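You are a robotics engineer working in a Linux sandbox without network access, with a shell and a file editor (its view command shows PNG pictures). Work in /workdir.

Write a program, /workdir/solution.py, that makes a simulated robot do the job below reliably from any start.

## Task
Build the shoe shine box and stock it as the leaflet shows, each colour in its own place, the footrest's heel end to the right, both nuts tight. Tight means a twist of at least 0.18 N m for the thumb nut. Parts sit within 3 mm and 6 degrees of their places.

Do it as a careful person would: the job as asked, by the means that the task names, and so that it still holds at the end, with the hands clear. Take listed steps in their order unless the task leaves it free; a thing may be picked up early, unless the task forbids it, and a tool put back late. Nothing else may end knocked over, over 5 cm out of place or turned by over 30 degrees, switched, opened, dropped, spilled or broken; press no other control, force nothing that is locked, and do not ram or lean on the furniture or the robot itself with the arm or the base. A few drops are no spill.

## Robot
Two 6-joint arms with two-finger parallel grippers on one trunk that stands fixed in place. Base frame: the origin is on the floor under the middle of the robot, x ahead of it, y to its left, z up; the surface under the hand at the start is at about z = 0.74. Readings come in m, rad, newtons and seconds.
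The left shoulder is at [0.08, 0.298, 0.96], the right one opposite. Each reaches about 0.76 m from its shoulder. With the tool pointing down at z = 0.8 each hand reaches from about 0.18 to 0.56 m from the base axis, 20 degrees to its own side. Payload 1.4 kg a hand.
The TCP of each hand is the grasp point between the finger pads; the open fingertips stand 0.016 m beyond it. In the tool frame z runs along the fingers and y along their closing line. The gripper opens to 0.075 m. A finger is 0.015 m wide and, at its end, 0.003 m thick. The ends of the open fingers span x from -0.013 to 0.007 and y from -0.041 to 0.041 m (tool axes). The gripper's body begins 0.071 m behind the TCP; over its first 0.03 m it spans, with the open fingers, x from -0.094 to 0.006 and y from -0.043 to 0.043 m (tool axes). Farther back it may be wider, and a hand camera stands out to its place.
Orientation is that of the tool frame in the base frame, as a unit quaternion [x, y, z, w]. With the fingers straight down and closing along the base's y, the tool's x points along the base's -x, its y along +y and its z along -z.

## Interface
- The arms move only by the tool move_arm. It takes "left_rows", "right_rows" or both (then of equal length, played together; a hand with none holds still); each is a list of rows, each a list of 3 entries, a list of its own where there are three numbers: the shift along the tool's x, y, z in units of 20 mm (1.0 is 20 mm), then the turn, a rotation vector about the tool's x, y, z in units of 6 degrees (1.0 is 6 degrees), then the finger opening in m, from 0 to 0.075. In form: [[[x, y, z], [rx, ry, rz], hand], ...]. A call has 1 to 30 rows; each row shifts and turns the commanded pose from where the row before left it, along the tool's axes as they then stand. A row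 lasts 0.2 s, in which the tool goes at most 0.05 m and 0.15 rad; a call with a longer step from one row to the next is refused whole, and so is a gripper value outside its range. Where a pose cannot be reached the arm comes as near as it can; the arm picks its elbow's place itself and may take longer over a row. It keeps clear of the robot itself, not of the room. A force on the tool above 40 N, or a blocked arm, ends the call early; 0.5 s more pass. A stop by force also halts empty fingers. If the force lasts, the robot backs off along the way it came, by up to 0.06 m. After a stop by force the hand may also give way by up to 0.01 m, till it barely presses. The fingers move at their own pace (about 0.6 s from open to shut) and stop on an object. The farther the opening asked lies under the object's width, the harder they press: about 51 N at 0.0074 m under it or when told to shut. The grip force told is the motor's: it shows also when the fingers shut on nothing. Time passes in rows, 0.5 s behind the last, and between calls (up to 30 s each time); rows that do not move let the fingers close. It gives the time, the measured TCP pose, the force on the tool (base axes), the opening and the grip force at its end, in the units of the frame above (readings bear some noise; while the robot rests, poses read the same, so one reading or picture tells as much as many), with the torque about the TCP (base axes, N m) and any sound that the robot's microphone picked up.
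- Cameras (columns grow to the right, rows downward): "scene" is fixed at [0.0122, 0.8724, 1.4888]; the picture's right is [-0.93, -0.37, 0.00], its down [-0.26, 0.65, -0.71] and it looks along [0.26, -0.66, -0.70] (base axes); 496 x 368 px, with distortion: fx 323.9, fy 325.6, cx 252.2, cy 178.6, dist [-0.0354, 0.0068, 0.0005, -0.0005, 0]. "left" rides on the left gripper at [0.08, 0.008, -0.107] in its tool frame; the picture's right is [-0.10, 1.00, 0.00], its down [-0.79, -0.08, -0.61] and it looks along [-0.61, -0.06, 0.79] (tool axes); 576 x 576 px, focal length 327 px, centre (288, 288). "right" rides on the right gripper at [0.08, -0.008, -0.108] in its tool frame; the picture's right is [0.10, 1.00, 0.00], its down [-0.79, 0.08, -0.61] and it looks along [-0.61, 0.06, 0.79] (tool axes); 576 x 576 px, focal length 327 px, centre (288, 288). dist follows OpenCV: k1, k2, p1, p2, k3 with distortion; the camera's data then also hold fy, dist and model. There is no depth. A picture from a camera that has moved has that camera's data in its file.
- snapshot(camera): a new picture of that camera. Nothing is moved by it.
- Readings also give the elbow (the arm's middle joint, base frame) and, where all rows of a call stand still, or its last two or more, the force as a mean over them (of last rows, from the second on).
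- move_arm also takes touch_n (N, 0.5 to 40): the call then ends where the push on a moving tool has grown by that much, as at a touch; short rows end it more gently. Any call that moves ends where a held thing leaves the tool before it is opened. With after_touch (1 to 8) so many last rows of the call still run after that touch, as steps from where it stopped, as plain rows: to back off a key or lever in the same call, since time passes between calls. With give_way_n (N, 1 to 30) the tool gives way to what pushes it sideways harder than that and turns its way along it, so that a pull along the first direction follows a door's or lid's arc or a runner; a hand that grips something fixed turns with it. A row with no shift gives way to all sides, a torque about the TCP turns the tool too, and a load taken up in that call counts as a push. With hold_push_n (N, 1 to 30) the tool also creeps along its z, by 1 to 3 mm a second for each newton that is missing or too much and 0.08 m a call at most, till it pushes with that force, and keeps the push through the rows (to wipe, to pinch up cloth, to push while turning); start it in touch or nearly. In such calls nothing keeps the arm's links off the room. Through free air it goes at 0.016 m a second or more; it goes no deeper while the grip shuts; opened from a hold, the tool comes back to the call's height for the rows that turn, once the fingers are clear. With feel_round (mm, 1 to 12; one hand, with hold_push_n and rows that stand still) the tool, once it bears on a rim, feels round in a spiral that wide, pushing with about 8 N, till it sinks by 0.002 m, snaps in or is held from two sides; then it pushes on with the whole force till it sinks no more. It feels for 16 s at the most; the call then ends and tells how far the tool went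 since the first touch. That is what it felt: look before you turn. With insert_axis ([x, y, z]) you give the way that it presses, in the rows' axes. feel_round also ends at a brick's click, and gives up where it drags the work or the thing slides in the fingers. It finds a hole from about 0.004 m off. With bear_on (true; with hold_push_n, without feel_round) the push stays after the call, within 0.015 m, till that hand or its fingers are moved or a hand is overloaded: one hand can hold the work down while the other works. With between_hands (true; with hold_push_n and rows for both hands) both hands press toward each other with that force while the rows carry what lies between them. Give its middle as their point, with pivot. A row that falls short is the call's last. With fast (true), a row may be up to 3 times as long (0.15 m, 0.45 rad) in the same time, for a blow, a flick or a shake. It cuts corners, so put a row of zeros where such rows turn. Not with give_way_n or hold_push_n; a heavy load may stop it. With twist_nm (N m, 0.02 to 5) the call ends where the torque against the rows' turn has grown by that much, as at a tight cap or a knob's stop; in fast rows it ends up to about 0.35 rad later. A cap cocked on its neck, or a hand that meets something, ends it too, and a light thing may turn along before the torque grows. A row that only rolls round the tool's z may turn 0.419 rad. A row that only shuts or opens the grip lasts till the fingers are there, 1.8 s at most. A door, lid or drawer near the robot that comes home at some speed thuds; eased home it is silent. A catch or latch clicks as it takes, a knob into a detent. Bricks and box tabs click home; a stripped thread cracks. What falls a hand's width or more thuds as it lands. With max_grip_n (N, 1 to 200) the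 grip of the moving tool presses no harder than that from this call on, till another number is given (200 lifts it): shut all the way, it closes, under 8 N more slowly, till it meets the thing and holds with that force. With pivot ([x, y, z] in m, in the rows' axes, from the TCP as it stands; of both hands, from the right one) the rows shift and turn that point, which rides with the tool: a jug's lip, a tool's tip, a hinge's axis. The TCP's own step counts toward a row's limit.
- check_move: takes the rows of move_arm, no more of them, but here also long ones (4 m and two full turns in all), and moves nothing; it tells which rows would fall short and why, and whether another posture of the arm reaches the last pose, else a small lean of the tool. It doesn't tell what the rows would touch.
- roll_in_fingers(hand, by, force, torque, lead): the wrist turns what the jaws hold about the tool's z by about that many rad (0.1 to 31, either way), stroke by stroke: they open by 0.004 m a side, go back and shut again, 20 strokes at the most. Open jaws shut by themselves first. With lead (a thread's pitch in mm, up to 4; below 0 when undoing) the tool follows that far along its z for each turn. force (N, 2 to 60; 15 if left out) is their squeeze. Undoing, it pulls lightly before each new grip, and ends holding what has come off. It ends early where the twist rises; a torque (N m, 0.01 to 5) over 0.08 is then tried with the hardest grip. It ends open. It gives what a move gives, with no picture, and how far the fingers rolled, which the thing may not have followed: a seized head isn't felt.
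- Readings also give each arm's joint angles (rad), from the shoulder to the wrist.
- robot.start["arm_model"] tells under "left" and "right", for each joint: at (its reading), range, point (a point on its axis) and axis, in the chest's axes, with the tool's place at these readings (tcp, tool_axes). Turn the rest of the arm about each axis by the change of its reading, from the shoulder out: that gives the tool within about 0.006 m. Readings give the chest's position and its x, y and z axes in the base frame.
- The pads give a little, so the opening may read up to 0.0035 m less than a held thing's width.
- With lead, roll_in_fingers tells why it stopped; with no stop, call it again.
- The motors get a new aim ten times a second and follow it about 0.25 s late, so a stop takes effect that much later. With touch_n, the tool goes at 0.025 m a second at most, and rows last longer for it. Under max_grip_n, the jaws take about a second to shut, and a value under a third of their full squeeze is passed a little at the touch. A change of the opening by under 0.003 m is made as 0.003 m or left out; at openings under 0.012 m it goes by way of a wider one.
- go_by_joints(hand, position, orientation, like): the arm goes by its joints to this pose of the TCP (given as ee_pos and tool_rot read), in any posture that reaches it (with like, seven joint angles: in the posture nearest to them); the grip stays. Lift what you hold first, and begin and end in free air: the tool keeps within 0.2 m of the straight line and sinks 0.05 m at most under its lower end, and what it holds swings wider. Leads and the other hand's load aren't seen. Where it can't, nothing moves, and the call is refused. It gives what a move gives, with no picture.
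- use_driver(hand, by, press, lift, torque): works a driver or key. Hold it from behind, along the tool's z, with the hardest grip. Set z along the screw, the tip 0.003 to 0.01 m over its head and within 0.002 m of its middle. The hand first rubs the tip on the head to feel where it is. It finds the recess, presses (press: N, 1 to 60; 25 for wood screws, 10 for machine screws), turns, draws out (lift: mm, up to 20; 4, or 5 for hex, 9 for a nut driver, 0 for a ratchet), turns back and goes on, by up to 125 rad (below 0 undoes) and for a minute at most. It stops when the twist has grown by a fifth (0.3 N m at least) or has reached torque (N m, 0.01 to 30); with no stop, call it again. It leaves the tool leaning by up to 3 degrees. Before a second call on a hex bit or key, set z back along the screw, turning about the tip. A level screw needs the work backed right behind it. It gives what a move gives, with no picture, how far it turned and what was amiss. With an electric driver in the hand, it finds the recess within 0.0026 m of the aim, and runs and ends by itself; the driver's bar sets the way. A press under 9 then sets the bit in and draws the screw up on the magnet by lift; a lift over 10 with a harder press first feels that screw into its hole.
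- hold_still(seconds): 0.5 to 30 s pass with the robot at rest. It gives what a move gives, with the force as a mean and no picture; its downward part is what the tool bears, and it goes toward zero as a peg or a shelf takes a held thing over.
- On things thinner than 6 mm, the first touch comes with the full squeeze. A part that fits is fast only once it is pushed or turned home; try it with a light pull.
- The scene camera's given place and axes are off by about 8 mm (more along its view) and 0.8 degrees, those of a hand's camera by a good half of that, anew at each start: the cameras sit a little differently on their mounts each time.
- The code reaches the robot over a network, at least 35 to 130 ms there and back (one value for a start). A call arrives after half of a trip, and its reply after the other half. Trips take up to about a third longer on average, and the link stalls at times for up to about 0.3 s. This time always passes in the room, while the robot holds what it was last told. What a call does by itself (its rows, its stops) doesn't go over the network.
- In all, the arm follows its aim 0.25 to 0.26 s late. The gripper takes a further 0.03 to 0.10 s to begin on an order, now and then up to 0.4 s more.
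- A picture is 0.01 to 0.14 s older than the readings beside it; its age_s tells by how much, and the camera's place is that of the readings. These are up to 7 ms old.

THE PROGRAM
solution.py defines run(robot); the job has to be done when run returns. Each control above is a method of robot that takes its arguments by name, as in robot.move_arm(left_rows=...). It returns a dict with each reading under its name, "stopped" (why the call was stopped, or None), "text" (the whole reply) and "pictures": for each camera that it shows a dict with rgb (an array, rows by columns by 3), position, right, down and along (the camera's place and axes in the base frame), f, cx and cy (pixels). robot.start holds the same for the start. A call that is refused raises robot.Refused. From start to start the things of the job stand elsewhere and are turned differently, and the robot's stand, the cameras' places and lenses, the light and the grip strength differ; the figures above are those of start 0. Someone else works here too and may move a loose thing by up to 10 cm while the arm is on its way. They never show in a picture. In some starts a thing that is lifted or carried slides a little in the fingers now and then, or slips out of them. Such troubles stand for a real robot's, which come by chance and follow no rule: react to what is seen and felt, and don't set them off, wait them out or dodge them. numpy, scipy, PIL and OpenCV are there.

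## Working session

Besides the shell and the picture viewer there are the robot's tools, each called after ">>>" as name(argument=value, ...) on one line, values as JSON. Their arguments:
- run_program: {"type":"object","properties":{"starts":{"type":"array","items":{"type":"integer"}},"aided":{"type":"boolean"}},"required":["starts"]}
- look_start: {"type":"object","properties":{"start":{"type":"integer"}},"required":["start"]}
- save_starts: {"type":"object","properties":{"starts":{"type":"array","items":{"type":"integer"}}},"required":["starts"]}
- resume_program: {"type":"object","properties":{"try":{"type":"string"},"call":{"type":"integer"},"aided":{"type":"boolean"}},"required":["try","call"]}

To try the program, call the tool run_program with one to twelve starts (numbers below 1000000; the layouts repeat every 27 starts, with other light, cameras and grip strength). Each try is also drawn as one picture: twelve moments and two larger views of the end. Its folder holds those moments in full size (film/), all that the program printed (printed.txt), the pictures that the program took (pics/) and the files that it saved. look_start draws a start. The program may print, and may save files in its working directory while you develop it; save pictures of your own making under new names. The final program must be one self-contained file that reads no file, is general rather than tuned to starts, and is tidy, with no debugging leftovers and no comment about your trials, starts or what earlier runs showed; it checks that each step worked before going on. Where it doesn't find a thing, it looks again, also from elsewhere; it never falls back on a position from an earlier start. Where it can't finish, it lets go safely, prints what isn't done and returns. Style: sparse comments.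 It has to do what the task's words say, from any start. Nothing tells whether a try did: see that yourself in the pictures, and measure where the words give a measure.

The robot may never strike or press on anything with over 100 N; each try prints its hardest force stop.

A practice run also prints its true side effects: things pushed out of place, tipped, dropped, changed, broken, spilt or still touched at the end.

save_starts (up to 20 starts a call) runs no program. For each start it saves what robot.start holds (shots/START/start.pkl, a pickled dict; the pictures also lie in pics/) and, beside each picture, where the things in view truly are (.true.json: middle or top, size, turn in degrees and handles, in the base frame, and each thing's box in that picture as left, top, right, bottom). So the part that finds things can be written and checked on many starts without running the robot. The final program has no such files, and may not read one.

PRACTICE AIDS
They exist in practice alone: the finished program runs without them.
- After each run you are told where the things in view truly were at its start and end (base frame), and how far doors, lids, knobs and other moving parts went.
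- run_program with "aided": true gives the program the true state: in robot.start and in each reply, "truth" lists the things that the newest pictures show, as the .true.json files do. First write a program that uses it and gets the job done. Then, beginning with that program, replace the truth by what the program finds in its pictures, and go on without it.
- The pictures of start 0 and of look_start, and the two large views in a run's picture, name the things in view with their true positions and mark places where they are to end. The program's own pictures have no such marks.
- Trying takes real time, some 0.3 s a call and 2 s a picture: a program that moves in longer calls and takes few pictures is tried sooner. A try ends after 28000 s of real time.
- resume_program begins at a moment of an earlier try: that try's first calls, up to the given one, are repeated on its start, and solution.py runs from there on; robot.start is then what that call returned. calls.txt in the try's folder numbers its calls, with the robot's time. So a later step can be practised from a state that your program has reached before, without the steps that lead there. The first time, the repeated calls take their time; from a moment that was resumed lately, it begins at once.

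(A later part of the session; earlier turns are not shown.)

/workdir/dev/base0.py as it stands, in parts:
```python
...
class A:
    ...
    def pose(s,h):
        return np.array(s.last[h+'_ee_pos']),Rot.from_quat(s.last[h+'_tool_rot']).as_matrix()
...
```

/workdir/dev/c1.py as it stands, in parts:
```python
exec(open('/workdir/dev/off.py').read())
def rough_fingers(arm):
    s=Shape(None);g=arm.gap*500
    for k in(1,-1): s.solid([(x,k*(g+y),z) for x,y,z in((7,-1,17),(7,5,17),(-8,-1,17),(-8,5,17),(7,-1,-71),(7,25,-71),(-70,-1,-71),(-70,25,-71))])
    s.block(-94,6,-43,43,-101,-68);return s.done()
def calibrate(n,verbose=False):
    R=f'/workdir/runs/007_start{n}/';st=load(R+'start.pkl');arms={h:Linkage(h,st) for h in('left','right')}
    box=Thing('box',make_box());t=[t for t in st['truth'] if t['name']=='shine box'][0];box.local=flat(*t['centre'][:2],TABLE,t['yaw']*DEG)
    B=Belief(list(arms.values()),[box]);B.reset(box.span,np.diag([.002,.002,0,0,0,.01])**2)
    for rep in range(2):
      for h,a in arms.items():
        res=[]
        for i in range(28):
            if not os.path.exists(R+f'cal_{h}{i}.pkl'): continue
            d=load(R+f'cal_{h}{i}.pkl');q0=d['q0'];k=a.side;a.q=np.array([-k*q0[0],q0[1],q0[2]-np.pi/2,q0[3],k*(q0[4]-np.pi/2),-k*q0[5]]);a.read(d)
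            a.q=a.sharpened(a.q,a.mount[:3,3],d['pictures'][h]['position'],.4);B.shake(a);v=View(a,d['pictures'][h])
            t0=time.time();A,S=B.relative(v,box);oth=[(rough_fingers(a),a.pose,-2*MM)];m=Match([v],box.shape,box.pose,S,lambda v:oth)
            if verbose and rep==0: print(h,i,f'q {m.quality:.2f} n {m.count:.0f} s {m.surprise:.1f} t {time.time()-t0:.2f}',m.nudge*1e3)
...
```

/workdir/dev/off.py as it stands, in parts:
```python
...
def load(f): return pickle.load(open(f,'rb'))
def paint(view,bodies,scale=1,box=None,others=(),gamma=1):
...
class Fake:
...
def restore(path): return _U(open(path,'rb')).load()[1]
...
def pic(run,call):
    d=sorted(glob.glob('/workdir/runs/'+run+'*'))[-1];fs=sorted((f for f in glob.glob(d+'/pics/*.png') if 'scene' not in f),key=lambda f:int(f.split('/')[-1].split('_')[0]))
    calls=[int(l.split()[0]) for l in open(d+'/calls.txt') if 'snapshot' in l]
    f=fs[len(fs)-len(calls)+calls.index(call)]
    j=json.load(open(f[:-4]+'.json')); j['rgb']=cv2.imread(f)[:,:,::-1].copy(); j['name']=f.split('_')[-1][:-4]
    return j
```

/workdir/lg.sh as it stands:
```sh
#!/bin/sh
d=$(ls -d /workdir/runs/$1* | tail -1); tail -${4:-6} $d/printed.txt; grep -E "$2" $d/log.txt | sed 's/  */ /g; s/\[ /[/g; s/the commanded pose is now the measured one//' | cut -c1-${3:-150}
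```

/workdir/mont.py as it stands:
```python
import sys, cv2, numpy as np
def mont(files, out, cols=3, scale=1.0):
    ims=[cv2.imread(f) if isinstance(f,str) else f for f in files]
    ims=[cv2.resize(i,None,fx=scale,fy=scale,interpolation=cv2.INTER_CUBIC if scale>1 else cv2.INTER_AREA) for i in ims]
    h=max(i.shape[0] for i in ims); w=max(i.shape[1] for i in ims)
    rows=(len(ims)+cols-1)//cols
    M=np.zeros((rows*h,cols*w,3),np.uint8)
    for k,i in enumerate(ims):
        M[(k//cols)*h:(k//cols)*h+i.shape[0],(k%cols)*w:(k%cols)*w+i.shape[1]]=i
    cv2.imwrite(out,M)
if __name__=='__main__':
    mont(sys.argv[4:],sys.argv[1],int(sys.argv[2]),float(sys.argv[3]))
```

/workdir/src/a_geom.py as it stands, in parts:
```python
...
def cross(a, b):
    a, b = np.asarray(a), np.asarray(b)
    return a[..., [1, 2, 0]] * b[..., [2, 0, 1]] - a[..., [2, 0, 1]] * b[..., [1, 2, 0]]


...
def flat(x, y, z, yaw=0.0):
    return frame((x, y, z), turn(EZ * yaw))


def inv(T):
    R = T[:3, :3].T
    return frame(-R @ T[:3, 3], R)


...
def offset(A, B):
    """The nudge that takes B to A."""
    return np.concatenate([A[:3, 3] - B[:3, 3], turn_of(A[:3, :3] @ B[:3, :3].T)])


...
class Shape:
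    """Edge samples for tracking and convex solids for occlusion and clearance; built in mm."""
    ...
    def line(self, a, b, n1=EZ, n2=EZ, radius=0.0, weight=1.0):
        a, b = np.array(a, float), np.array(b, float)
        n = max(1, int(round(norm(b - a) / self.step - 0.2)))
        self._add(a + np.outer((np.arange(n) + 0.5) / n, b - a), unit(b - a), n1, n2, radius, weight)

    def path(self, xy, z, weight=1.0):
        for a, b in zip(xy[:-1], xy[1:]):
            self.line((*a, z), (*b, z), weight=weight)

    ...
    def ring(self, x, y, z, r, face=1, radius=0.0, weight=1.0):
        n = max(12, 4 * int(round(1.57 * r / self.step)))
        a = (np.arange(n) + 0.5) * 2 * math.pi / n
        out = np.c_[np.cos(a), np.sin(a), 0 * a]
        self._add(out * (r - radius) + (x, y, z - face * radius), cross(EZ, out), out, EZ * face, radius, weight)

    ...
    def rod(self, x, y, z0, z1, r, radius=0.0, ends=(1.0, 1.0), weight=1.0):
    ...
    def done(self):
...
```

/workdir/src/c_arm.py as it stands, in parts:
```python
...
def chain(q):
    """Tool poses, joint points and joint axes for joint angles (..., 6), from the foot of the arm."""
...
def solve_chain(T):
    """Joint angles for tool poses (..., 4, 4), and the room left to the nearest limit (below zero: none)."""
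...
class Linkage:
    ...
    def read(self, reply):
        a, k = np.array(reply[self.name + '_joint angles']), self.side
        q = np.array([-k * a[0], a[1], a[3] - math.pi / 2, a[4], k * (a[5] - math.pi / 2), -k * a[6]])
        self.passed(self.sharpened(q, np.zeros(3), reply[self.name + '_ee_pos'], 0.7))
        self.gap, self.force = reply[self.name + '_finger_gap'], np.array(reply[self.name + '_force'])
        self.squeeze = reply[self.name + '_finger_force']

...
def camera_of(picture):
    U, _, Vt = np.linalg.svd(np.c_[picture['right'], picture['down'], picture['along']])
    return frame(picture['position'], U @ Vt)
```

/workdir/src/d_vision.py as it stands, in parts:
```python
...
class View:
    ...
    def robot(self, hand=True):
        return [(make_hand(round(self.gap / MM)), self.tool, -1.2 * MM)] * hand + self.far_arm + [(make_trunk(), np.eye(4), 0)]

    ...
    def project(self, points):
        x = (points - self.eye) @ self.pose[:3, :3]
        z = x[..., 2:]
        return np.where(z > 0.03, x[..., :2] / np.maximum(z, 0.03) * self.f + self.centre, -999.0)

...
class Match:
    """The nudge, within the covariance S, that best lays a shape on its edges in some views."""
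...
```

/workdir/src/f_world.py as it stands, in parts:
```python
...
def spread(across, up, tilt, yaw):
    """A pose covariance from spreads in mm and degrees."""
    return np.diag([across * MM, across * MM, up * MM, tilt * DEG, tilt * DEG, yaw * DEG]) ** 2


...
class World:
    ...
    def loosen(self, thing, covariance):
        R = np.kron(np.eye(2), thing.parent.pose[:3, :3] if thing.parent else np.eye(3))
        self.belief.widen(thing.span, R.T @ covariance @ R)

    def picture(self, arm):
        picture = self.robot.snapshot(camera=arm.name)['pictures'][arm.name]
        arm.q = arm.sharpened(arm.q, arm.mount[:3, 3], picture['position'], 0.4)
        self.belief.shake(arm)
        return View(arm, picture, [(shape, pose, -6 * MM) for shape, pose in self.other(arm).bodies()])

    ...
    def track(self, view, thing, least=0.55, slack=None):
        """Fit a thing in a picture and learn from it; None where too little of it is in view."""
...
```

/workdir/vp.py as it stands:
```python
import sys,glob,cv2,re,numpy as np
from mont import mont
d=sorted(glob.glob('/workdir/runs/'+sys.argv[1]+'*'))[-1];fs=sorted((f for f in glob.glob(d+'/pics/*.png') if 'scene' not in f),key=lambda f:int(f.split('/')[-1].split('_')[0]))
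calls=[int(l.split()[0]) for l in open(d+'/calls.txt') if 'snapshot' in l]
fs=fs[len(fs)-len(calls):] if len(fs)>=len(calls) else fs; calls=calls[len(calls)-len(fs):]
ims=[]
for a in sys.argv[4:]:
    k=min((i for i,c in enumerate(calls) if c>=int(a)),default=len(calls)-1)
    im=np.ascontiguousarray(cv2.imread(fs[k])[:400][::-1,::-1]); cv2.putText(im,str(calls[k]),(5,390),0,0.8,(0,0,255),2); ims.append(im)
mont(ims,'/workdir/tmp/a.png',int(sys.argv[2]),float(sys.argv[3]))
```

View /workdir/tmp/a.png

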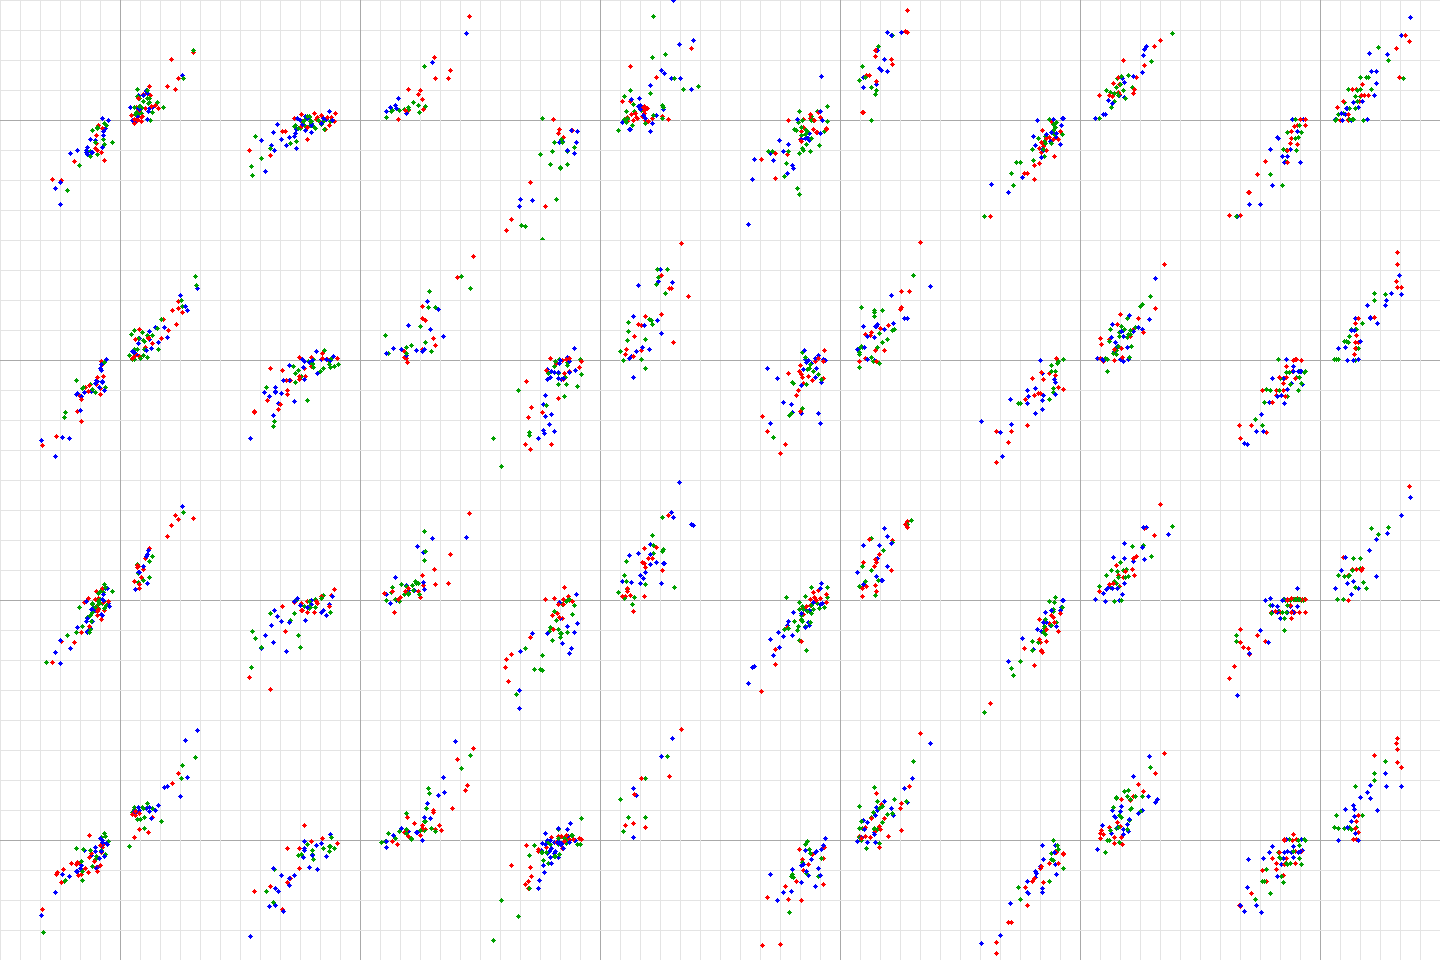

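```bash
cd /workdir && export OMP_NUM_THREADS=1 && cat > tmp/q.py <<'E'
import sys; sys.path.insert(0,"/workdir")
import pickle,numpy as np,cv2
from mont import mont
from scipy.optimize import least_squares
np.set_printoptions(precision=1,suppress=True,linewidth=200)
grid=np.linspace(-30,30,601)
def upd(kind,z,dq,de):
    if kind==0: return np.clip(z+dq/de,-1,1)
    s=np.sign(dq); return s+(z-s)*np.exp(-np.abs(dq)/de)
def sim(p,d,j,kind):
    b,F,de,Fc=p; z=0; res=[]
    for _,n,q0,a0,aim,q1,q2 in d:
        f=grid+b+F*upd(kind,z,grid,de)+Fc*np.tanh(grid/0.3)
        dq=np.interp((aim-q0)[j]*1e3,f,grid)
        res.append(dq-(q1-q0)[j]*1e3)
        z=upd(kind,z,(q2-q0)[j]*1e3,de)
    return np.array(res[2:])
ims=[]
for run in ('019_start7','019_start25'):
    D=pickle.load(open(f'/workdir/runs/{run}/id.pk','rb'))
    for arm in ('left','right'):
        d=[x for x in D if x[0]==arm]
        for j in range(6):
            out=[]
            for kind in (0,1):
                r=min((least_squares(sim,[0,5,de,2],args=(d,j,kind),bounds=([-20,0,.1,0],[20,40,40,30])) for de in (1,4)),key=lambda r:r.cost)
                out+=[r.x,round(r.fun.std(),2)]
            print(run,arm,j,*out)
            im=np.full((240,240,3),255,np.uint8)
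            for g in range(-30,31,5):
                c=(170,)*3 if g==0 else (228,)*3
                cv2.line(im,(120+g*8,0),(120+g*8,240),c);cv2.line(im,(0,120+g*8),(240,120+g*8),c)
            for _,n,q0,a0,aim,q1,q2 in d:
                cv2.circle(im,(int(120+(q1-q0)[j]*8e3),int(120-(aim-q1)[j]*8e3)),2,(0,0,255) if (a0-q0)[j]>0 else (255,0,0),-1)
            ims.append(im)
mont(ims,'/workdir/tmp/a.png',6,1)
E
python3 tmp/q.py
```

```text
019_start7 left 0 [1.5 4.  3.1 0.9] 1.5 [1.3 5.2 3.6 0.4] 1.53
019_start7 left 1 [-3.6  5.1  1.7  9.9] 1.64 [-3.5  7.2  1.6  8.1] 1.63
019_start7 left 2 [3.2 2.7 2.4 5.2] 3.58 [3.2 4.4 1.6 3.5] 3.61
019_start7 left 3 [-3.7  2.   4.5  2.6] 2.87 [-3.7  2.7  4.4  2.2] 2.87
019_start7 left 4 [-0.2  2.1  3.7  3.8] 1.87 [-0.2  3.5  3.4  2.6] 1.83
019_start7 left 5 [1.4 1.2 3.7 4.5] 2.19 [1.4 1.9 4.  4. ] 2.17
019_start7 right 0 [1.3 4.  2.8 0.6] 1.46 [1.2 4.8 2.7 0. ] 1.5
019_start7 right 1 [-1.5  2.1  2.  11.3] 2.3 [-1.6  5.1  1.   8.3] 2.3
019_start7 right 2 [-1.   0.   5.4  6.2] 3.54 [-1.   0.2  0.7  6. ] 3.54
019_start7 right 3 [-0.3  2.   2.2  4.2] 3.25 [-0.3  3.3  1.4  2.8] 3.25
019_start7 right 4 [0.9 5.5 2.8 2. ] 2.14 [0.9 6.4 3.1 1.5] 2.12
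019_start7 right 5 [0.1 2.4 2.6 3.4] 1.98 [0.1 3.1 2.3 2.8] 2.0
019_start25 left 0 [-2.8  3.2  2.6  0.5] 1.4 [-2.9  4.2  3.8  0.3] 1.36
019_start25 left 1 [-2.   7.3  0.9  6.7] 2.47 [-1.8  9.1  1.1  5.3] 2.43
019_start25 left 2 [-0.7  3.4  1.4  3.5] 3.38 [-0.6  4.9  1.2  2.1] 3.37
019_start25 left 3 [-2.4  3.1  2.7  2.9] 2.3 [-2.3  5.2  2.2  1. ] 2.26
019_start25 left 4 [1.3 2.  4.3 3.9] 1.87 [1.2 2.8 4.9 3.6] 1.88
019_start25 left 5 [-2.7  3.9  2.1  3.8] 1.93 [-2.7  5.6  1.8  2.1] 1.93
019_start25 right 0 [-1.6  4.7  3.7  0.8] 1.67 [-1.6  5.6  3.9  0.2] 1.68
019_start25 right 1 [0.7 5.9 0.7 7.1] 2.21 [0.7 6.  0.7 7.1] 2.23
019_start25 right 2 [-4.4  1.3  1.7  6.5] 2.07 [-4.4  1.3  3.   6.6] 2.06
019_start25 right 3 [1.4 2.3 1.9 3.4] 2.7 [1.4 4.  1.6 1.9] 2.69
019_start25 right 4 [1.6 4.  3.1 2.5] 2.05 [1.6 5.9 3.1 1.1] 2.03
019_start25 right 5 [-0.8  4.5  2.1  2. ] 2.26 [-0.7  5.4  1.9  1.3] 2.26
```

View /workdir/tmp/a.png

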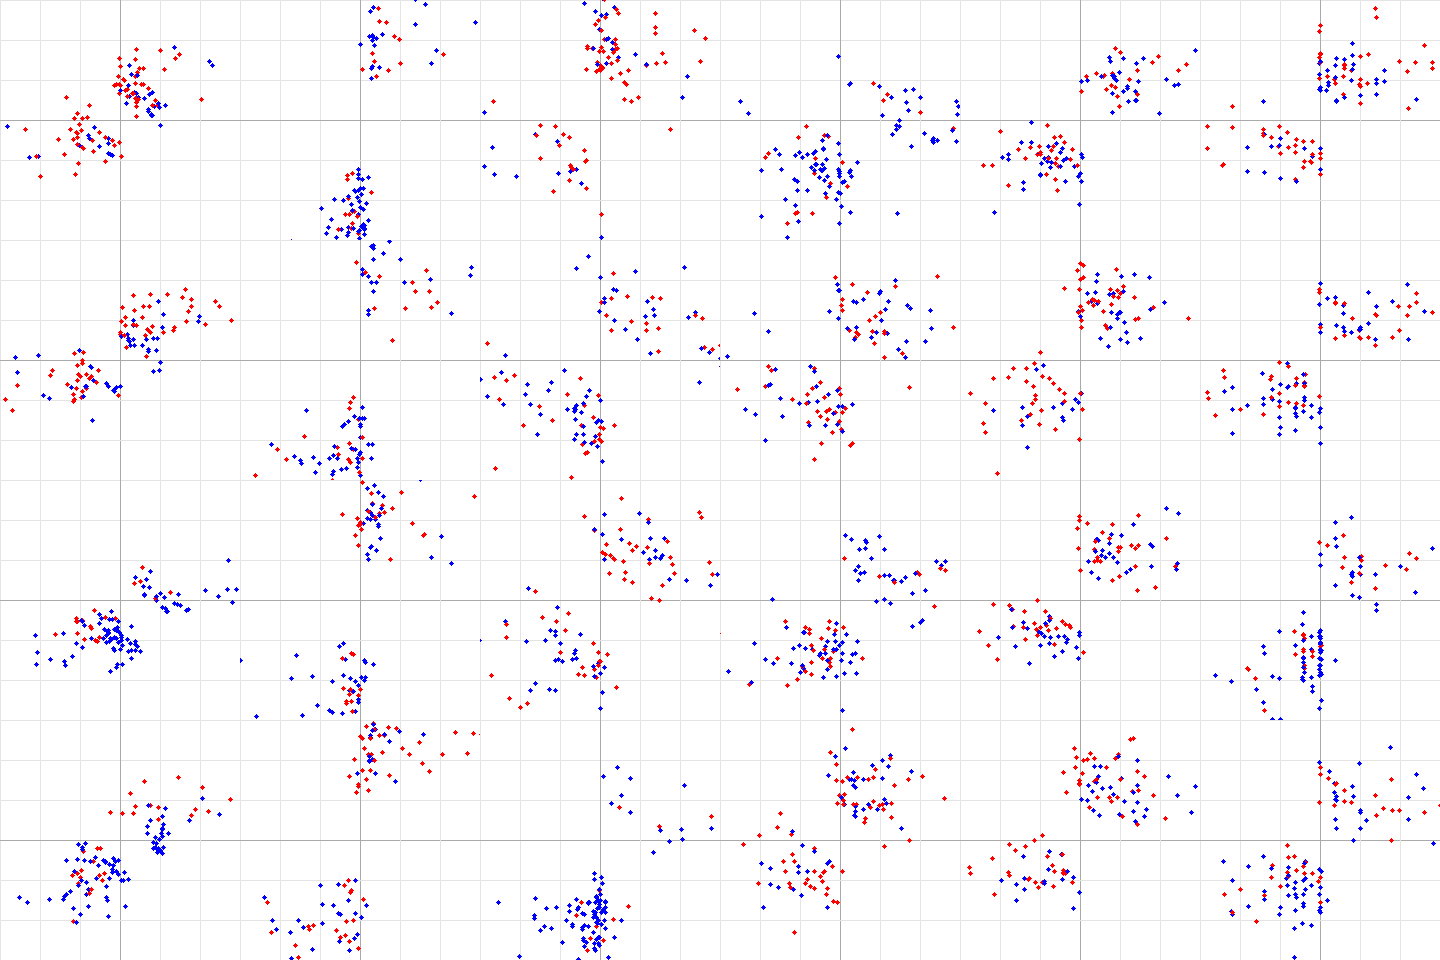

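```bash
cd /workdir && export OMP_NUM_THREADS=1 && python3 - <<'E'
s=open('tmp/q.py').read()
s=s[:s.index('ims=[]')]
s+='''
exec(open('/workdir/dev/off.py').read())
np.set_printoptions(precision=2)
for run in ('019_start7','019_start25'):
    D=pickle.load(open(f'/workdir/runs/{run}/id.pk','rb'))
    for arm in ('left','right'):
        d=[x for x in D if x[0]==arm]
        R=np.array([least_squares(sim,[0,5,2,2],args=(d,j,1),bounds=([-20,0,.1,0],[20,40,40,30])).fun for j in range(6)]).T
        T,pts,ax=chain(d[0][2]); J=np.vstack([cross(ax,T[:3,3]-pts).T,ax.T])
        print(run,arm,'cart sd',(R@J.T).std(0),'indep',np.sqrt((J**2)@R.var(0)))
        X=np.array([np.r_[(x[4]-x[2]),(x[3]-x[2]),x[2]-d[0][2],1e-3]*1e3 for x in d[2:]])
        C=np.linalg.lstsq(X,R,rcond=None)[0]
        print(' sd',R.std(0),'after',(R-X@C).std(0)*1.1, 'lag1',np.array([np.corrcoef(R[1:,j],R[:-1,j])[0,1] for j in range(6)]))
        if arm=='left' and run.endswith('t7'):
            print(np.corrcoef(R.T)); print(C.T)
            for x in d[10:40]: print(x[1],*[np.round((x[k]-d[0][2])[[2,5]]*1e3,1) for k in (4,5,6)])
'''
open('tmp/q2.py','w').write(s)
E
python3 tmp/q2.py
```

```text
019_start7 left cart sd [0.67 0.6  0.82 2.11 3.24 2.14] indep [1.08 0.71 0.93 2.47 4.61 2.66]
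 sd [1.53 1.63 3.61 2.87 1.83 2.17] after [1.41 1.55 3.5  2.87 1.7  2.12] lag1 [ 0.11  0.04  0.09  0.15 -0.11  0.  ]
[[ 1.   -0.05  0.19 -0.12 -0.32  0.37]
 [-0.05  1.   -0.31  0.46  0.03 -0.05]
 [ 0.19 -0.31  1.   -0.63 -0.03  0.15]
 [-0.12  0.46 -0.63  1.    0.02 -0.06]
 [-0.32  0.03 -0.03  0.02  1.   -0.22]
 [ 0.37 -0.05  0.15 -0.06 -0.22  1.  ]]
[[ 0.01  0.01  0.01  0.05  0.01  0.01 -0.04  0.    0.01 -0.05  0.03 -0.03  0.01  0.03  0.03  0.04  0.05  0.   -0.73]
 [ 0.03 -0.   -0.02  0.01 -0.03  0.03  0.01 -0.05 -0.01  0.01 -0.04  0.02  0.03  0.02  0.01  0.02  0.02  0.02 -0.41]
 [ 0.05 -0.06 -0.   -0.02 -0.05 -0.01  0.13  0.05 -0.06  0.05 -0.03 -0.01 -0.09 -0.04  0.01 -0.01  0.01  0.02 -0.06]
 [-0.03  0.02 -0.01  0.    0.03 -0.02 -0.14 -0.02 -0.04 -0.11 -0.04 -0.03  0.06 -0.01  0.02  0.05  0.02 -0.03  0.46]
 [-0.    0.03 -0.01  0.    0.01  0.01  0.03  0.01  0.01  0.02 -0.05  0.05 -0.05 -0.04 -0.02 -0.01 -0.01  0.02 -0.15]
 [ 0.05 -0.01  0.05  0.05  0.    0.02  0.07 -0.02 -0.05 -0.05  0.03  0.01  0.07  0.04  0.08  0.06 -0.04  0.01  0.69]]
6 [3.9 9.9] [-4.4  3.9] [-4.4  3.9]
6 [-10.4  -0.2] [-8.2  4. ] [-8.2  4. ]
1 [3.  0.5] [-7.1  4. ] [-6.9  4. ]
3 [-16.3   8.5] [-10.6   4.8] [-10.6   4.8]
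1 [-19.8  12. ] [-13.6   4.9] [-13.6   4.9]
6 [-30.4  17.4] [-27.   15.9] [-26.6  17.9]
3 [-36.5  32.6] [-34.6  30. ] [-34.6  30. ]
6 [-20.6  38.3] [-33.8  32.9] [-33.8  32.9]
1 [-26.1  26.6] [-30.8  31.9] [-30.9  31.9]
3 [-40.8  37.7] [-38.9  33. ] [-38.9  33. ]
3 [-46.9  24.6] [-44.2  27.9] [-44.2  27.9]
1 [-54.4   8.1] [-46.5  12. ] [-46.6  11.9]
1 [-38.6   6.4] [-45.7  11. ] [-45.7  11. ]
1 [-34.3  -2.7] [-43.7   4. ] [-43.7   4. ]
6 [-35.7  16.9] [-44.7  12.1] [-44.   12.1]
1 [-37.7   5.8] [-44.   10.9] [-44.   10.9]
1 [-50.9  -4.6] [-45.8   1.9] [-45.8   1.9]
3 [-33.1   9.3] [-41.3   2. ] [-42.2   2. ]
6 [-22.2 -18.7] [-29.6 -14. ] [-29.6 -14. ]
6 [-35.3 -10.2] [-31.5 -13.9] [-31.5 -13.9]
6 [-18.5  -7. ] [-32.1 -12.1] [-32.1 -12.1]
1 [-22.7 -17.6] [-31.8 -16.1] [-31.8 -16.1]
6 [-22.  -23.4] [-28.3 -21. ] [-28.3 -21. ]
3 [-40.5 -16.9] [-35.7 -21. ] [-35.1 -21. ]
6 [-55.3  -0.5] [-49.6  -7. ] [-49.6  -7. ]
3 [-36.2   4. ] [-32.2  -7. ] [-32.2  -7. ]
3 [-15.9   3.1] [-21.4  -3.1] [-19.7  -2.9]
3 [-11.1   3.1] [-18.2  -0.1] [-18.2  -0.1]
3 [-24.6   8.3] [-22.8   0. ] [-22.8   0. ]
3 [-37.2  -5.8] [-22.5  -5. ] [-22.5  -3.1]
019_start7 right cart sd [0.77 0.6  0.92 2.17 3.45 2.17] indep [1.19 0.74 1.35 2.37 5.23 2.49]
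 sd [1.5  2.3  3.54 3.25 2.12 2.  ] after [1.31 1.85 3.09 2.83 2.15 1.93] lag1 [ 0.18  0.06  0.11  0.03 -0.12  0.09]
019_start25 left cart sd [0.66 0.51 0.77 2.19 3.04 1.92] indep [0.96 0.64 1.05 2.46 4.45 2.36]
 sd [1.36 2.43 3.37 2.26 1.88 1.93] after [1.21 2.17 3.1  2.17 1.82 1.89] lag1 [ 0.26  0.01  0.    0.1  -0.02  0.07]
019_start25 right cart sd [0.67 0.64 0.84 2.   3.69 2.14] indep [0.85 0.76 1.04 2.18 4.   2.79]
 sd [1.68 2.23 2.06 2.69 2.03 2.26] after [1.69 2.03 1.97 2.64 2.05 2.12] lag1 [-0.06 -0.07 -0.01  0.06  0.06  0.06]
```

```bash
cd /workdir && export OMP_NUM_THREADS=1 && python3 vp.py 018_start7 3 0.85 144 150 310 466 482 628 && ./lg.sh 018_start7 "track" 150 0 | awk -F'[][]' '$2==136 || $2==144 || $2==146|| $2==310 || $2==312 || $2==321 || $2==466 || $2==482'
```

```text
[136] track left box q 0.95 n 282 s 1 [-0.4 -0.1 -0.1 0.6 0.6 0. ]
[136] track left footrest q 0.83 n 246 s 0 [-0.1 -0.4 -0.2 -3.1 5.5 -0.5]
[144] track left box q 0.90 n 356 s 3 [-0.6 0.5 -0.5 1.8 1. -2. ]
[144] track left parts tray q 0.37 n 38 s 0 [-0. 0. -0. 0. 0. 0.2]
[144] track left stock tray q 0.66 n 25 s 1 [0.4 0.1 -0.2 0.2 -0.8 0. ]
[144] track left nut q 0.78 n 46 s 0 [-0.1 0. 0.1 -0.5 0.4 0.1]
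[146] track left box q 0.89 n 329 s 2 [-0.3 0.4 -0. 0.9 0.4 -1.4]
[146] track left parts tray q 0.37 n 36 s 1 [-0.1 0.3 0. 0.2 0.1 0.5]
[146] track left nut q 0.85 n 46 s 0 [-0. 0. 0.1 0.4 0.7 0. ]
[310] track left box q 0.92 n 336 s 1 [0.1 -0.7 0.2 -0.7 -0.3 -0.2]
[310] track left nut q 0.73 n 64 s 2 [-0.8 -0.6 0.9 18.4 19.7 0. ]
[312] track left box q 0.93 n 173 s 2 [-0.9 -0.2 0.1 -0.2 1.2 -1.1]
[312] track left nut q 0.79 n 64 s 8 [0.5 -1.5 -2. -4.6 4.7 -0. ]
[321] track left box q 0.94 n 176 s 1 [-0.6 -0. 0.1 -0. 0.6 -0.9]
[321] track left nut q 0.75 n 64 s 2 [-0.1 -0.4 -0.6 -4.2 0.9 0. ]
[466] track left stock tray q 0.68 n 58 s 5 [-0.6 -0.8 0.3 -0.5 0.9 0.8]
[466] track left nut q 0.96 n 46 s 0 [0. 0.1 0. 1.8 -0.3 -0.2]
```

View /workdir/tmp/a.png

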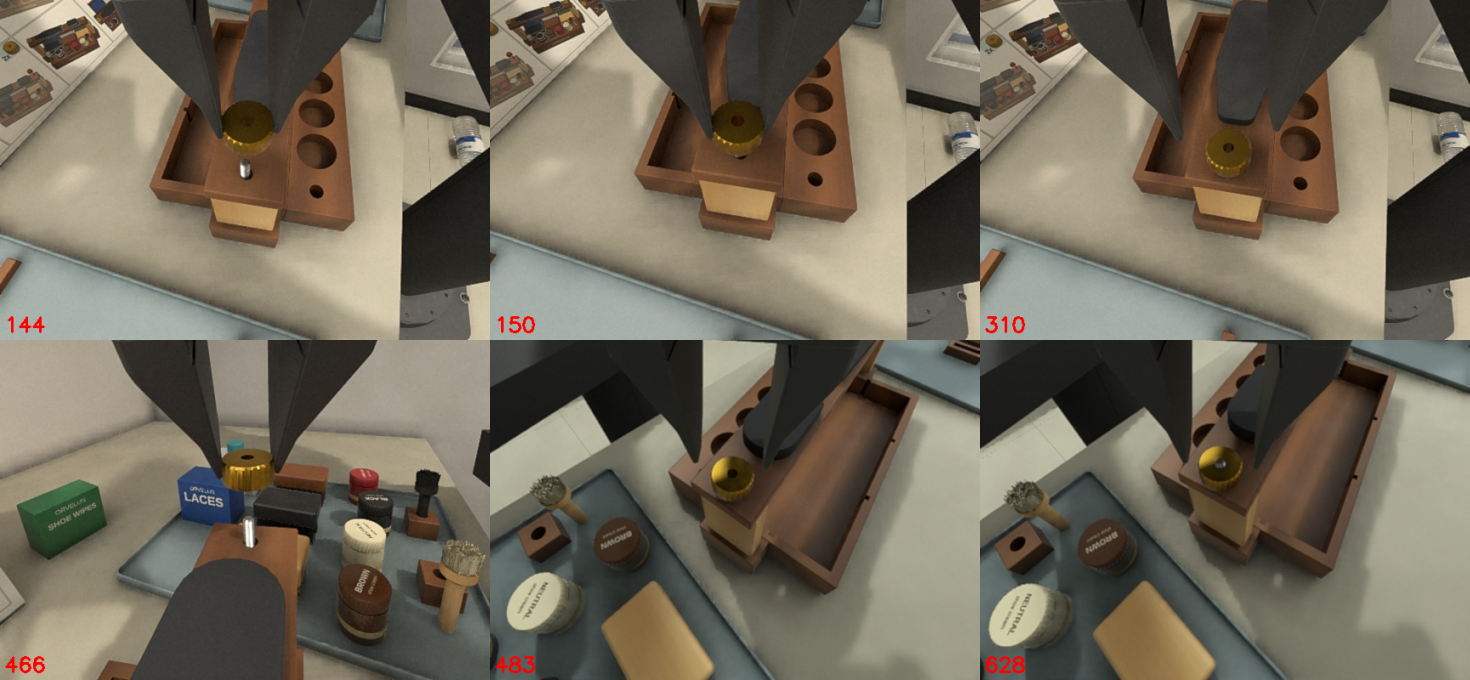

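```bash
cd /workdir && export OMP_NUM_THREADS=1 && grep -h -A12 -i '"thumb nut\|nut"' shots/*/pics/*left.true.json 2>/dev/null | head -0; python3 - <<'E'
import json,glob
for f in glob.glob('/workdir/shots/*/**/*.true.json',recursive=True):
    j=json.load(open(f)); L=j if isinstance(j,list) else j.get('things',j)
    n=[t for t in L if 'nut' in str(t)]
    if n: print(f,n[0]); break
E
cat > tmp/q.py <<'E'
exec(open('/workdir/dev/off.py').read())
ims=[]
for run,c in (('018_start7',466),('018_start7',474),('018_start7',476),('018_start7',480),('018_start25',428),('018_start25',454),('018_start7',144),('018_start7',628)):
    d=sorted(glob.glob('/workdir/runs/'+run+'*'))[-1]
    calls=[int(l.split()[0]) for l in open(d+'/calls.txt') if 'snapshot' in l]; c=min(x for x in calls if x>=c)
    im=pic(run,c)['rgb'][:400][::-1,::-1,::-1]
    im=cv2.resize(im[110:280,225:345],None,fx=3,fy=3,interpolation=cv2.INTER_CUBIC); ims.append(im)
mont(ims,'/workdir/tmp/a.png',4,1)
E
python3 tmp/q.py
```

```text
(no output)
```

View /workdir/tmp/a.png

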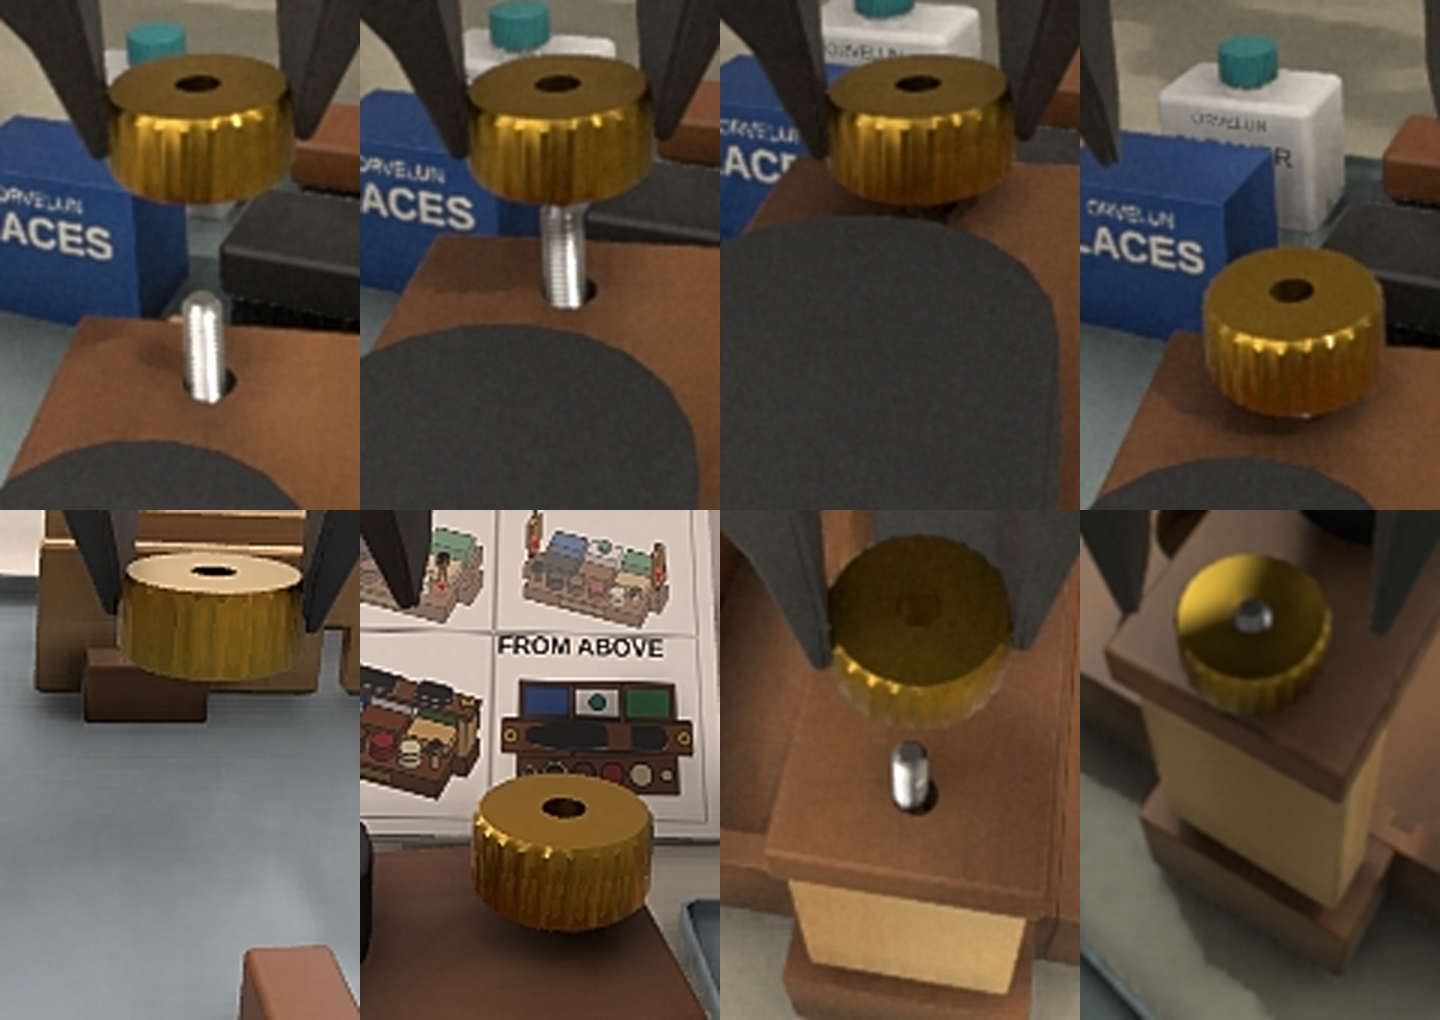

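```bash
cd /workdir && export OMP_NUM_THREADS=1 && cat >> dev/off.py <<'E'
def view_at(job,run,call):
    """Rebuilds the View of a snapshot call, setting the arm's joints from the camera's pose."""
    j=pic(run,call); arm=job.left if j['name']=='left' else job.right
    arm.q=solve_chain(inv(arm.foot)@camera_of(j)@inv(arm.mount))[0]
    job.robot=Fake(None); job.robot.next={'pictures':{arm.name:j}}
    return job.picture(arm)
def snaps(run):
    d=sorted(glob.glob('/workdir/runs/'+run+'*'))[-1]
    return [int(l.split()[0]) for l in open(d+'/calls.txt') if 'snapshot' in l]
E
./lg.sh 018_start25 "low|tried|felt|seen|in hand" 150 0 | awk -F'[][]' '$2>=141 && $2<=460'
cat > tmp/q.py <<'E'
exec(open('/workdir/dev/off.py').read())
ims=[]
def stud(h):
    s=Shape(None,1.5); s.rod(0,0,0,h-1,2.9,ends=(0,0)); s.ring(0,0,h,2.0); return s.done()
for run,c,k in (('018_start7',466,1),('018_start7',144,-1),('018_start7',275,-1),('018_start25',149,-1),('018_start25',429,1),('018_start25',194,-1)):
    c=min(x for x in snaps(run) if x>=c)
    job=restore(f'runs/{run}/s18.pk'); job.left.gap=job.right.gap=0.025
    v=view_at(job,run,c); fr=job.parts[0]
    job.track(v,job.box); job.loosen(fr,spread(.7,.3,.5,.1)); job.track(v,fr)
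    print(' footrest',offset(fr.local,fr.seat)*1e3)
    best=None
    for h in (12,13,14,15,16,17):
        m=Match([v],stud(h),fr.pose@flat(k*.1533,0,.012),spread(.7,.01,.5,0),lambda v:[])
        print('  ',h,round(m.quality,2),(inv(fr.pose)@m.pose)[:3,3]*1e3,(inv(job.box.pose)@m.pose)[:3,3]*1e3)
        if h==15: best=m
    u=v.size-1-v.project(best.pose[:3,3]); x,y=int(u[0]),int(u[1])
    ims.append(paint(v,[(fr.shape,fr.pose),(stud(15),best.pose)],4,(x-60,y-60,x+60,y+40)))
mont(ims,'/workdir/tmp/a.png',3,1)
E
python3 tmp/q.py
```

```text
[147] in hand [1.2 -0.1 1.4 0.8 10.9 -0.3]
[151] low [1.7 0. 16.5 3.9 -7.2 0. ]
[153] low [-1. 0.4 12.8 0.6 0.2 -0. ]
[154] tried [0.8 2.1 8.4 15. -9.8 0. ] [1.8 -1.6 4.8]
[157] felt [-0.2 3.6 8.8 53.3 -39.9 0. ] [2.5 -1.4 3.3]
[158] seen [0.6 3. 8.8 53. -40.4 0. ]
[163] low [-0. 0.1 8.6 -4.6 -0.2 0. ]
[164] tried [1.2 -0.3 7.8 12.1 -6.6 0. ] [-0.7 0.3 2.1]
[167] felt [1. 0.6 8.3 18.4 -21.6 0. ] [0.5 0.1 0.8]
[168] seen [0.4 0.6 8.7 16.9 -20.7 0. ]
[173] low [-0.5 0.7 16.1 4.6 -4.7 0. ]
[174] tried [-0.3 1. 7.9 16.7 -5.4 0. ] [-4.2 3.6 1.1]
[177] felt [0. 2.4 8.6 53.7 -28. 0. ] [2.5 -1.2 2.8]
[178] seen [0.1 2.3 8.8 49.4 -29.5 0. ]
[183] low [1. 0.1 11.7 -3.5 -0.9 0. ]
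[184] tried [2.3 1.6 8.3 16.9 -9.1 0. ] [2.3 -2.3 3.8]
[187] felt [3.4 2.6 8.8 54.3 -26.1 0. ] [-1.4 0.3 3.7]
[188] seen [2.6 2.9 8.8 51.4 -27. 0. ]
[196] low [2.2 -0.7 10. -4.2 -1.3 0. ]
[198] low [-2. -0.3 9.7 -5.8 2.2 0. ]
[200] low [-0.3 -1.2 9.5 -4.9 2.3 0. ]
[201] tried [-0.5 -0.3 0.3 3.9 1.6 -0. ] [1.2 -0.7 1.9]
[202] seen [-0.4 -0.8 0.4 0.2 8.4 -0. ]
[428] in hand [2. 0.3 0.9 11.4 4.4 -16.1]
[432] low [-0.1 -2.8 9.6 -12.3 -7. 0. ]
[434] low [0.2 -0.8 13. 0.2 3.6 -0. ]
[435] tried [0.2 5.7 7.7 28.8 3.1 -0. ] [0. -0.3 0.1]
[438] felt [-0.7 11.4 9.2 114. 26.2 -0. ] [-0.4 -0.8 0.9]
[439] seen [-0.3 11.1 8.9 105. 25.4 -0. ]
[444] low [-0.8 -3.2 8.5 -15.3 2.4 0. ]
[446] low [0.2 -1.6 10.3 -8.3 -1. 0. ]
[448] low [-0.5 0.3 12.1 0.4 2.5 -0. ]
[449] tried [0.2 -1. -0.4 -2.8 1.1 0. ] [-0.6 0.9 2.2]
[450] seen [0.1 -1.3 -0.6 -5.2 2.3 0. ]
track left footrest q 0.89 n 93 s 2 [-0.6 -0.3  0.8  5.8 -0.6 -6.8]
 footrest [-0.29 -1.96  0.11 -6.02  5.39 -6.61]
   12 0.69 [156.2    0.28  12.02] [155.97  -2.64 133.28]
   13 0.69 [154.97   0.    12.01] [154.74  -2.91 133.28]
   14 0.71 [153.65  -0.29  12.  ] [153.42  -3.19 133.28]
   15 0.65 [152.41  -0.55  11.99] [152.17  -3.45 133.28]
   16 0.64 [151.62  -0.73  11.99] [151.38  -3.62 133.28]
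   17 0.64 [151.74  -0.71  11.99] [151.5   -3.6  133.28]
track left box q 0.92 n 344 s 9 [-1.7 -0.3 -0.7  1.4  3.  -1.7]
track left footrest q 0.75 n 148 s 1 [ 0.1 -0.8 -0.3 -6.   7.9 -1.5]
 footrest [  0.31  -1.46  -0.81 -14.96  -6.15  -1.51]
   12 0.81 [-151.74    0.93   12.  ] [-151.5    -0.13  132.24]
   13 0.83 [-152.06    0.88   12.01] [-151.82   -0.19  132.24]
   14 0.83 [-152.56    0.78   12.01] [-152.32   -0.28  132.24]
   15 0.84 [-152.92    0.71   12.01] [-152.67   -0.35  132.24]
   16 0.84 [-153.29    0.63   12.01] [-153.05   -0.43  132.24]
   17 0.83 [-153.65    0.55   12.01] [-153.41   -0.51  132.24]
track left box q 0.89 n 338 s 3 [-0.6  0.3 -0.5  2.   1.4 -1. ]
track left footrest q 0.71 n 136 s 2 [ 0.9  0.6  0.2  0.1  9.6 -5.3]
 footrest [ -1.04  -0.58  -0.36 -16.27   0.14  -5.31]
   12 0.73 [-151.98   -0.02   12.  ] [-153.01    0.4   133.65]
   13 0.75 [-152.41   -0.09   12.  ] [-153.45    0.33  133.65]
   14 0.73 [-152.9   -0.2   12. ] [-153.94    0.23  133.65]
   15 0.73 [-152.06   -0.01   12.  ] [-153.09    0.41  133.65]
   16 0.75 [-152.33   -0.06   12.  ] [-153.36    0.36  133.65]
   17 0.74 [-152.76   -0.15   12.  ] [-153.8     0.27  133.65]
track left box q 0.96 n 85 s 4 [ 0.2 -1.2  0.5 -1.8 -1.  -1.1]
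track left footrest q 0.80 n 190 s 3 [ 1.3  0.1 -1.   2.1  7.8 -0.9]
 footrest [ 0.24  0.67 -1.31 -1.3  -3.73 -1.44]
   12 0.81 [-153.75    2.64   12.01] [-153.55    3.54  132.11]
   13 0.84 [-154.05    1.81   12.01] [-153.84    2.72  132.11]
   14 0.86 [-153.27    1.21   12.  ] [-153.07    2.12  132.11]
   15 0.85 [-153.73    0.35   12.  ] [-153.53    1.26  132.11]
   16 0.86 [-153.56   -0.36   12.  ] [-153.36    0.55  132.11]
   17 0.85 [-153.26   -1.07   12.  ] [-153.07   -0.16  132.11]
track right box q 0.81 n 45 s 20 [ 3.4  0.5  2.   1.7 -6.7 -2. ]
track right footrest q 0.72 n 148 s 4 [ 1.1  0.9  0.2  8.7 16.4  1.2]
 footrest [ -0.5    0.4   -0.25 -10.79   1.81   0.97]
   12 0.78 [154.46   2.27  12.03] [153.98   2.95 133.47]
   13 0.85 [153.63  -1.32  11.99] [153.15  -0.65 133.47]
   14 0.86 [153.98   0.19  12.  ] [153.5    0.86 133.47]
   15 0.86 [153.62  -1.36  11.99] [153.15  -0.69 133.47]
   16 0.84 [153.29  -2.82  11.97] [152.82  -2.15 133.47]
   17 0.71 [153.85  -0.37  12.  ] [153.37   0.3  133.47]
track left box q 0.89 n 546 s 6 [ 0.3 -0.9 -0.  -0.9 -0.6 -1.7]
track left footrest q 0.74 n 303 s 2 [ 0.1 -1.3  0.3 -1.4  8.4 -3.3]
 footrest [ 1.74 -0.29 -0.23 -1.6  -7.05 -3.69]
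   12 0.71 [-151.62    1.56   11.99] [-149.96    1.85  132.68]
   13 0.7 [-152.23    1.21   11.99] [-150.56    1.5   132.68]
   14 0.69 [-152.92    0.88   12.  ] [-151.26    1.17  132.68]
   15 0.7 [-153.49    0.55   12.  ] [-151.83    0.84  132.68]
   16 0.66 [-154.23    0.18   12.01] [-152.57    0.47  132.68]
   17 0.67 [-154.59   -0.04   12.01] [-152.94    0.26  132.68]
```

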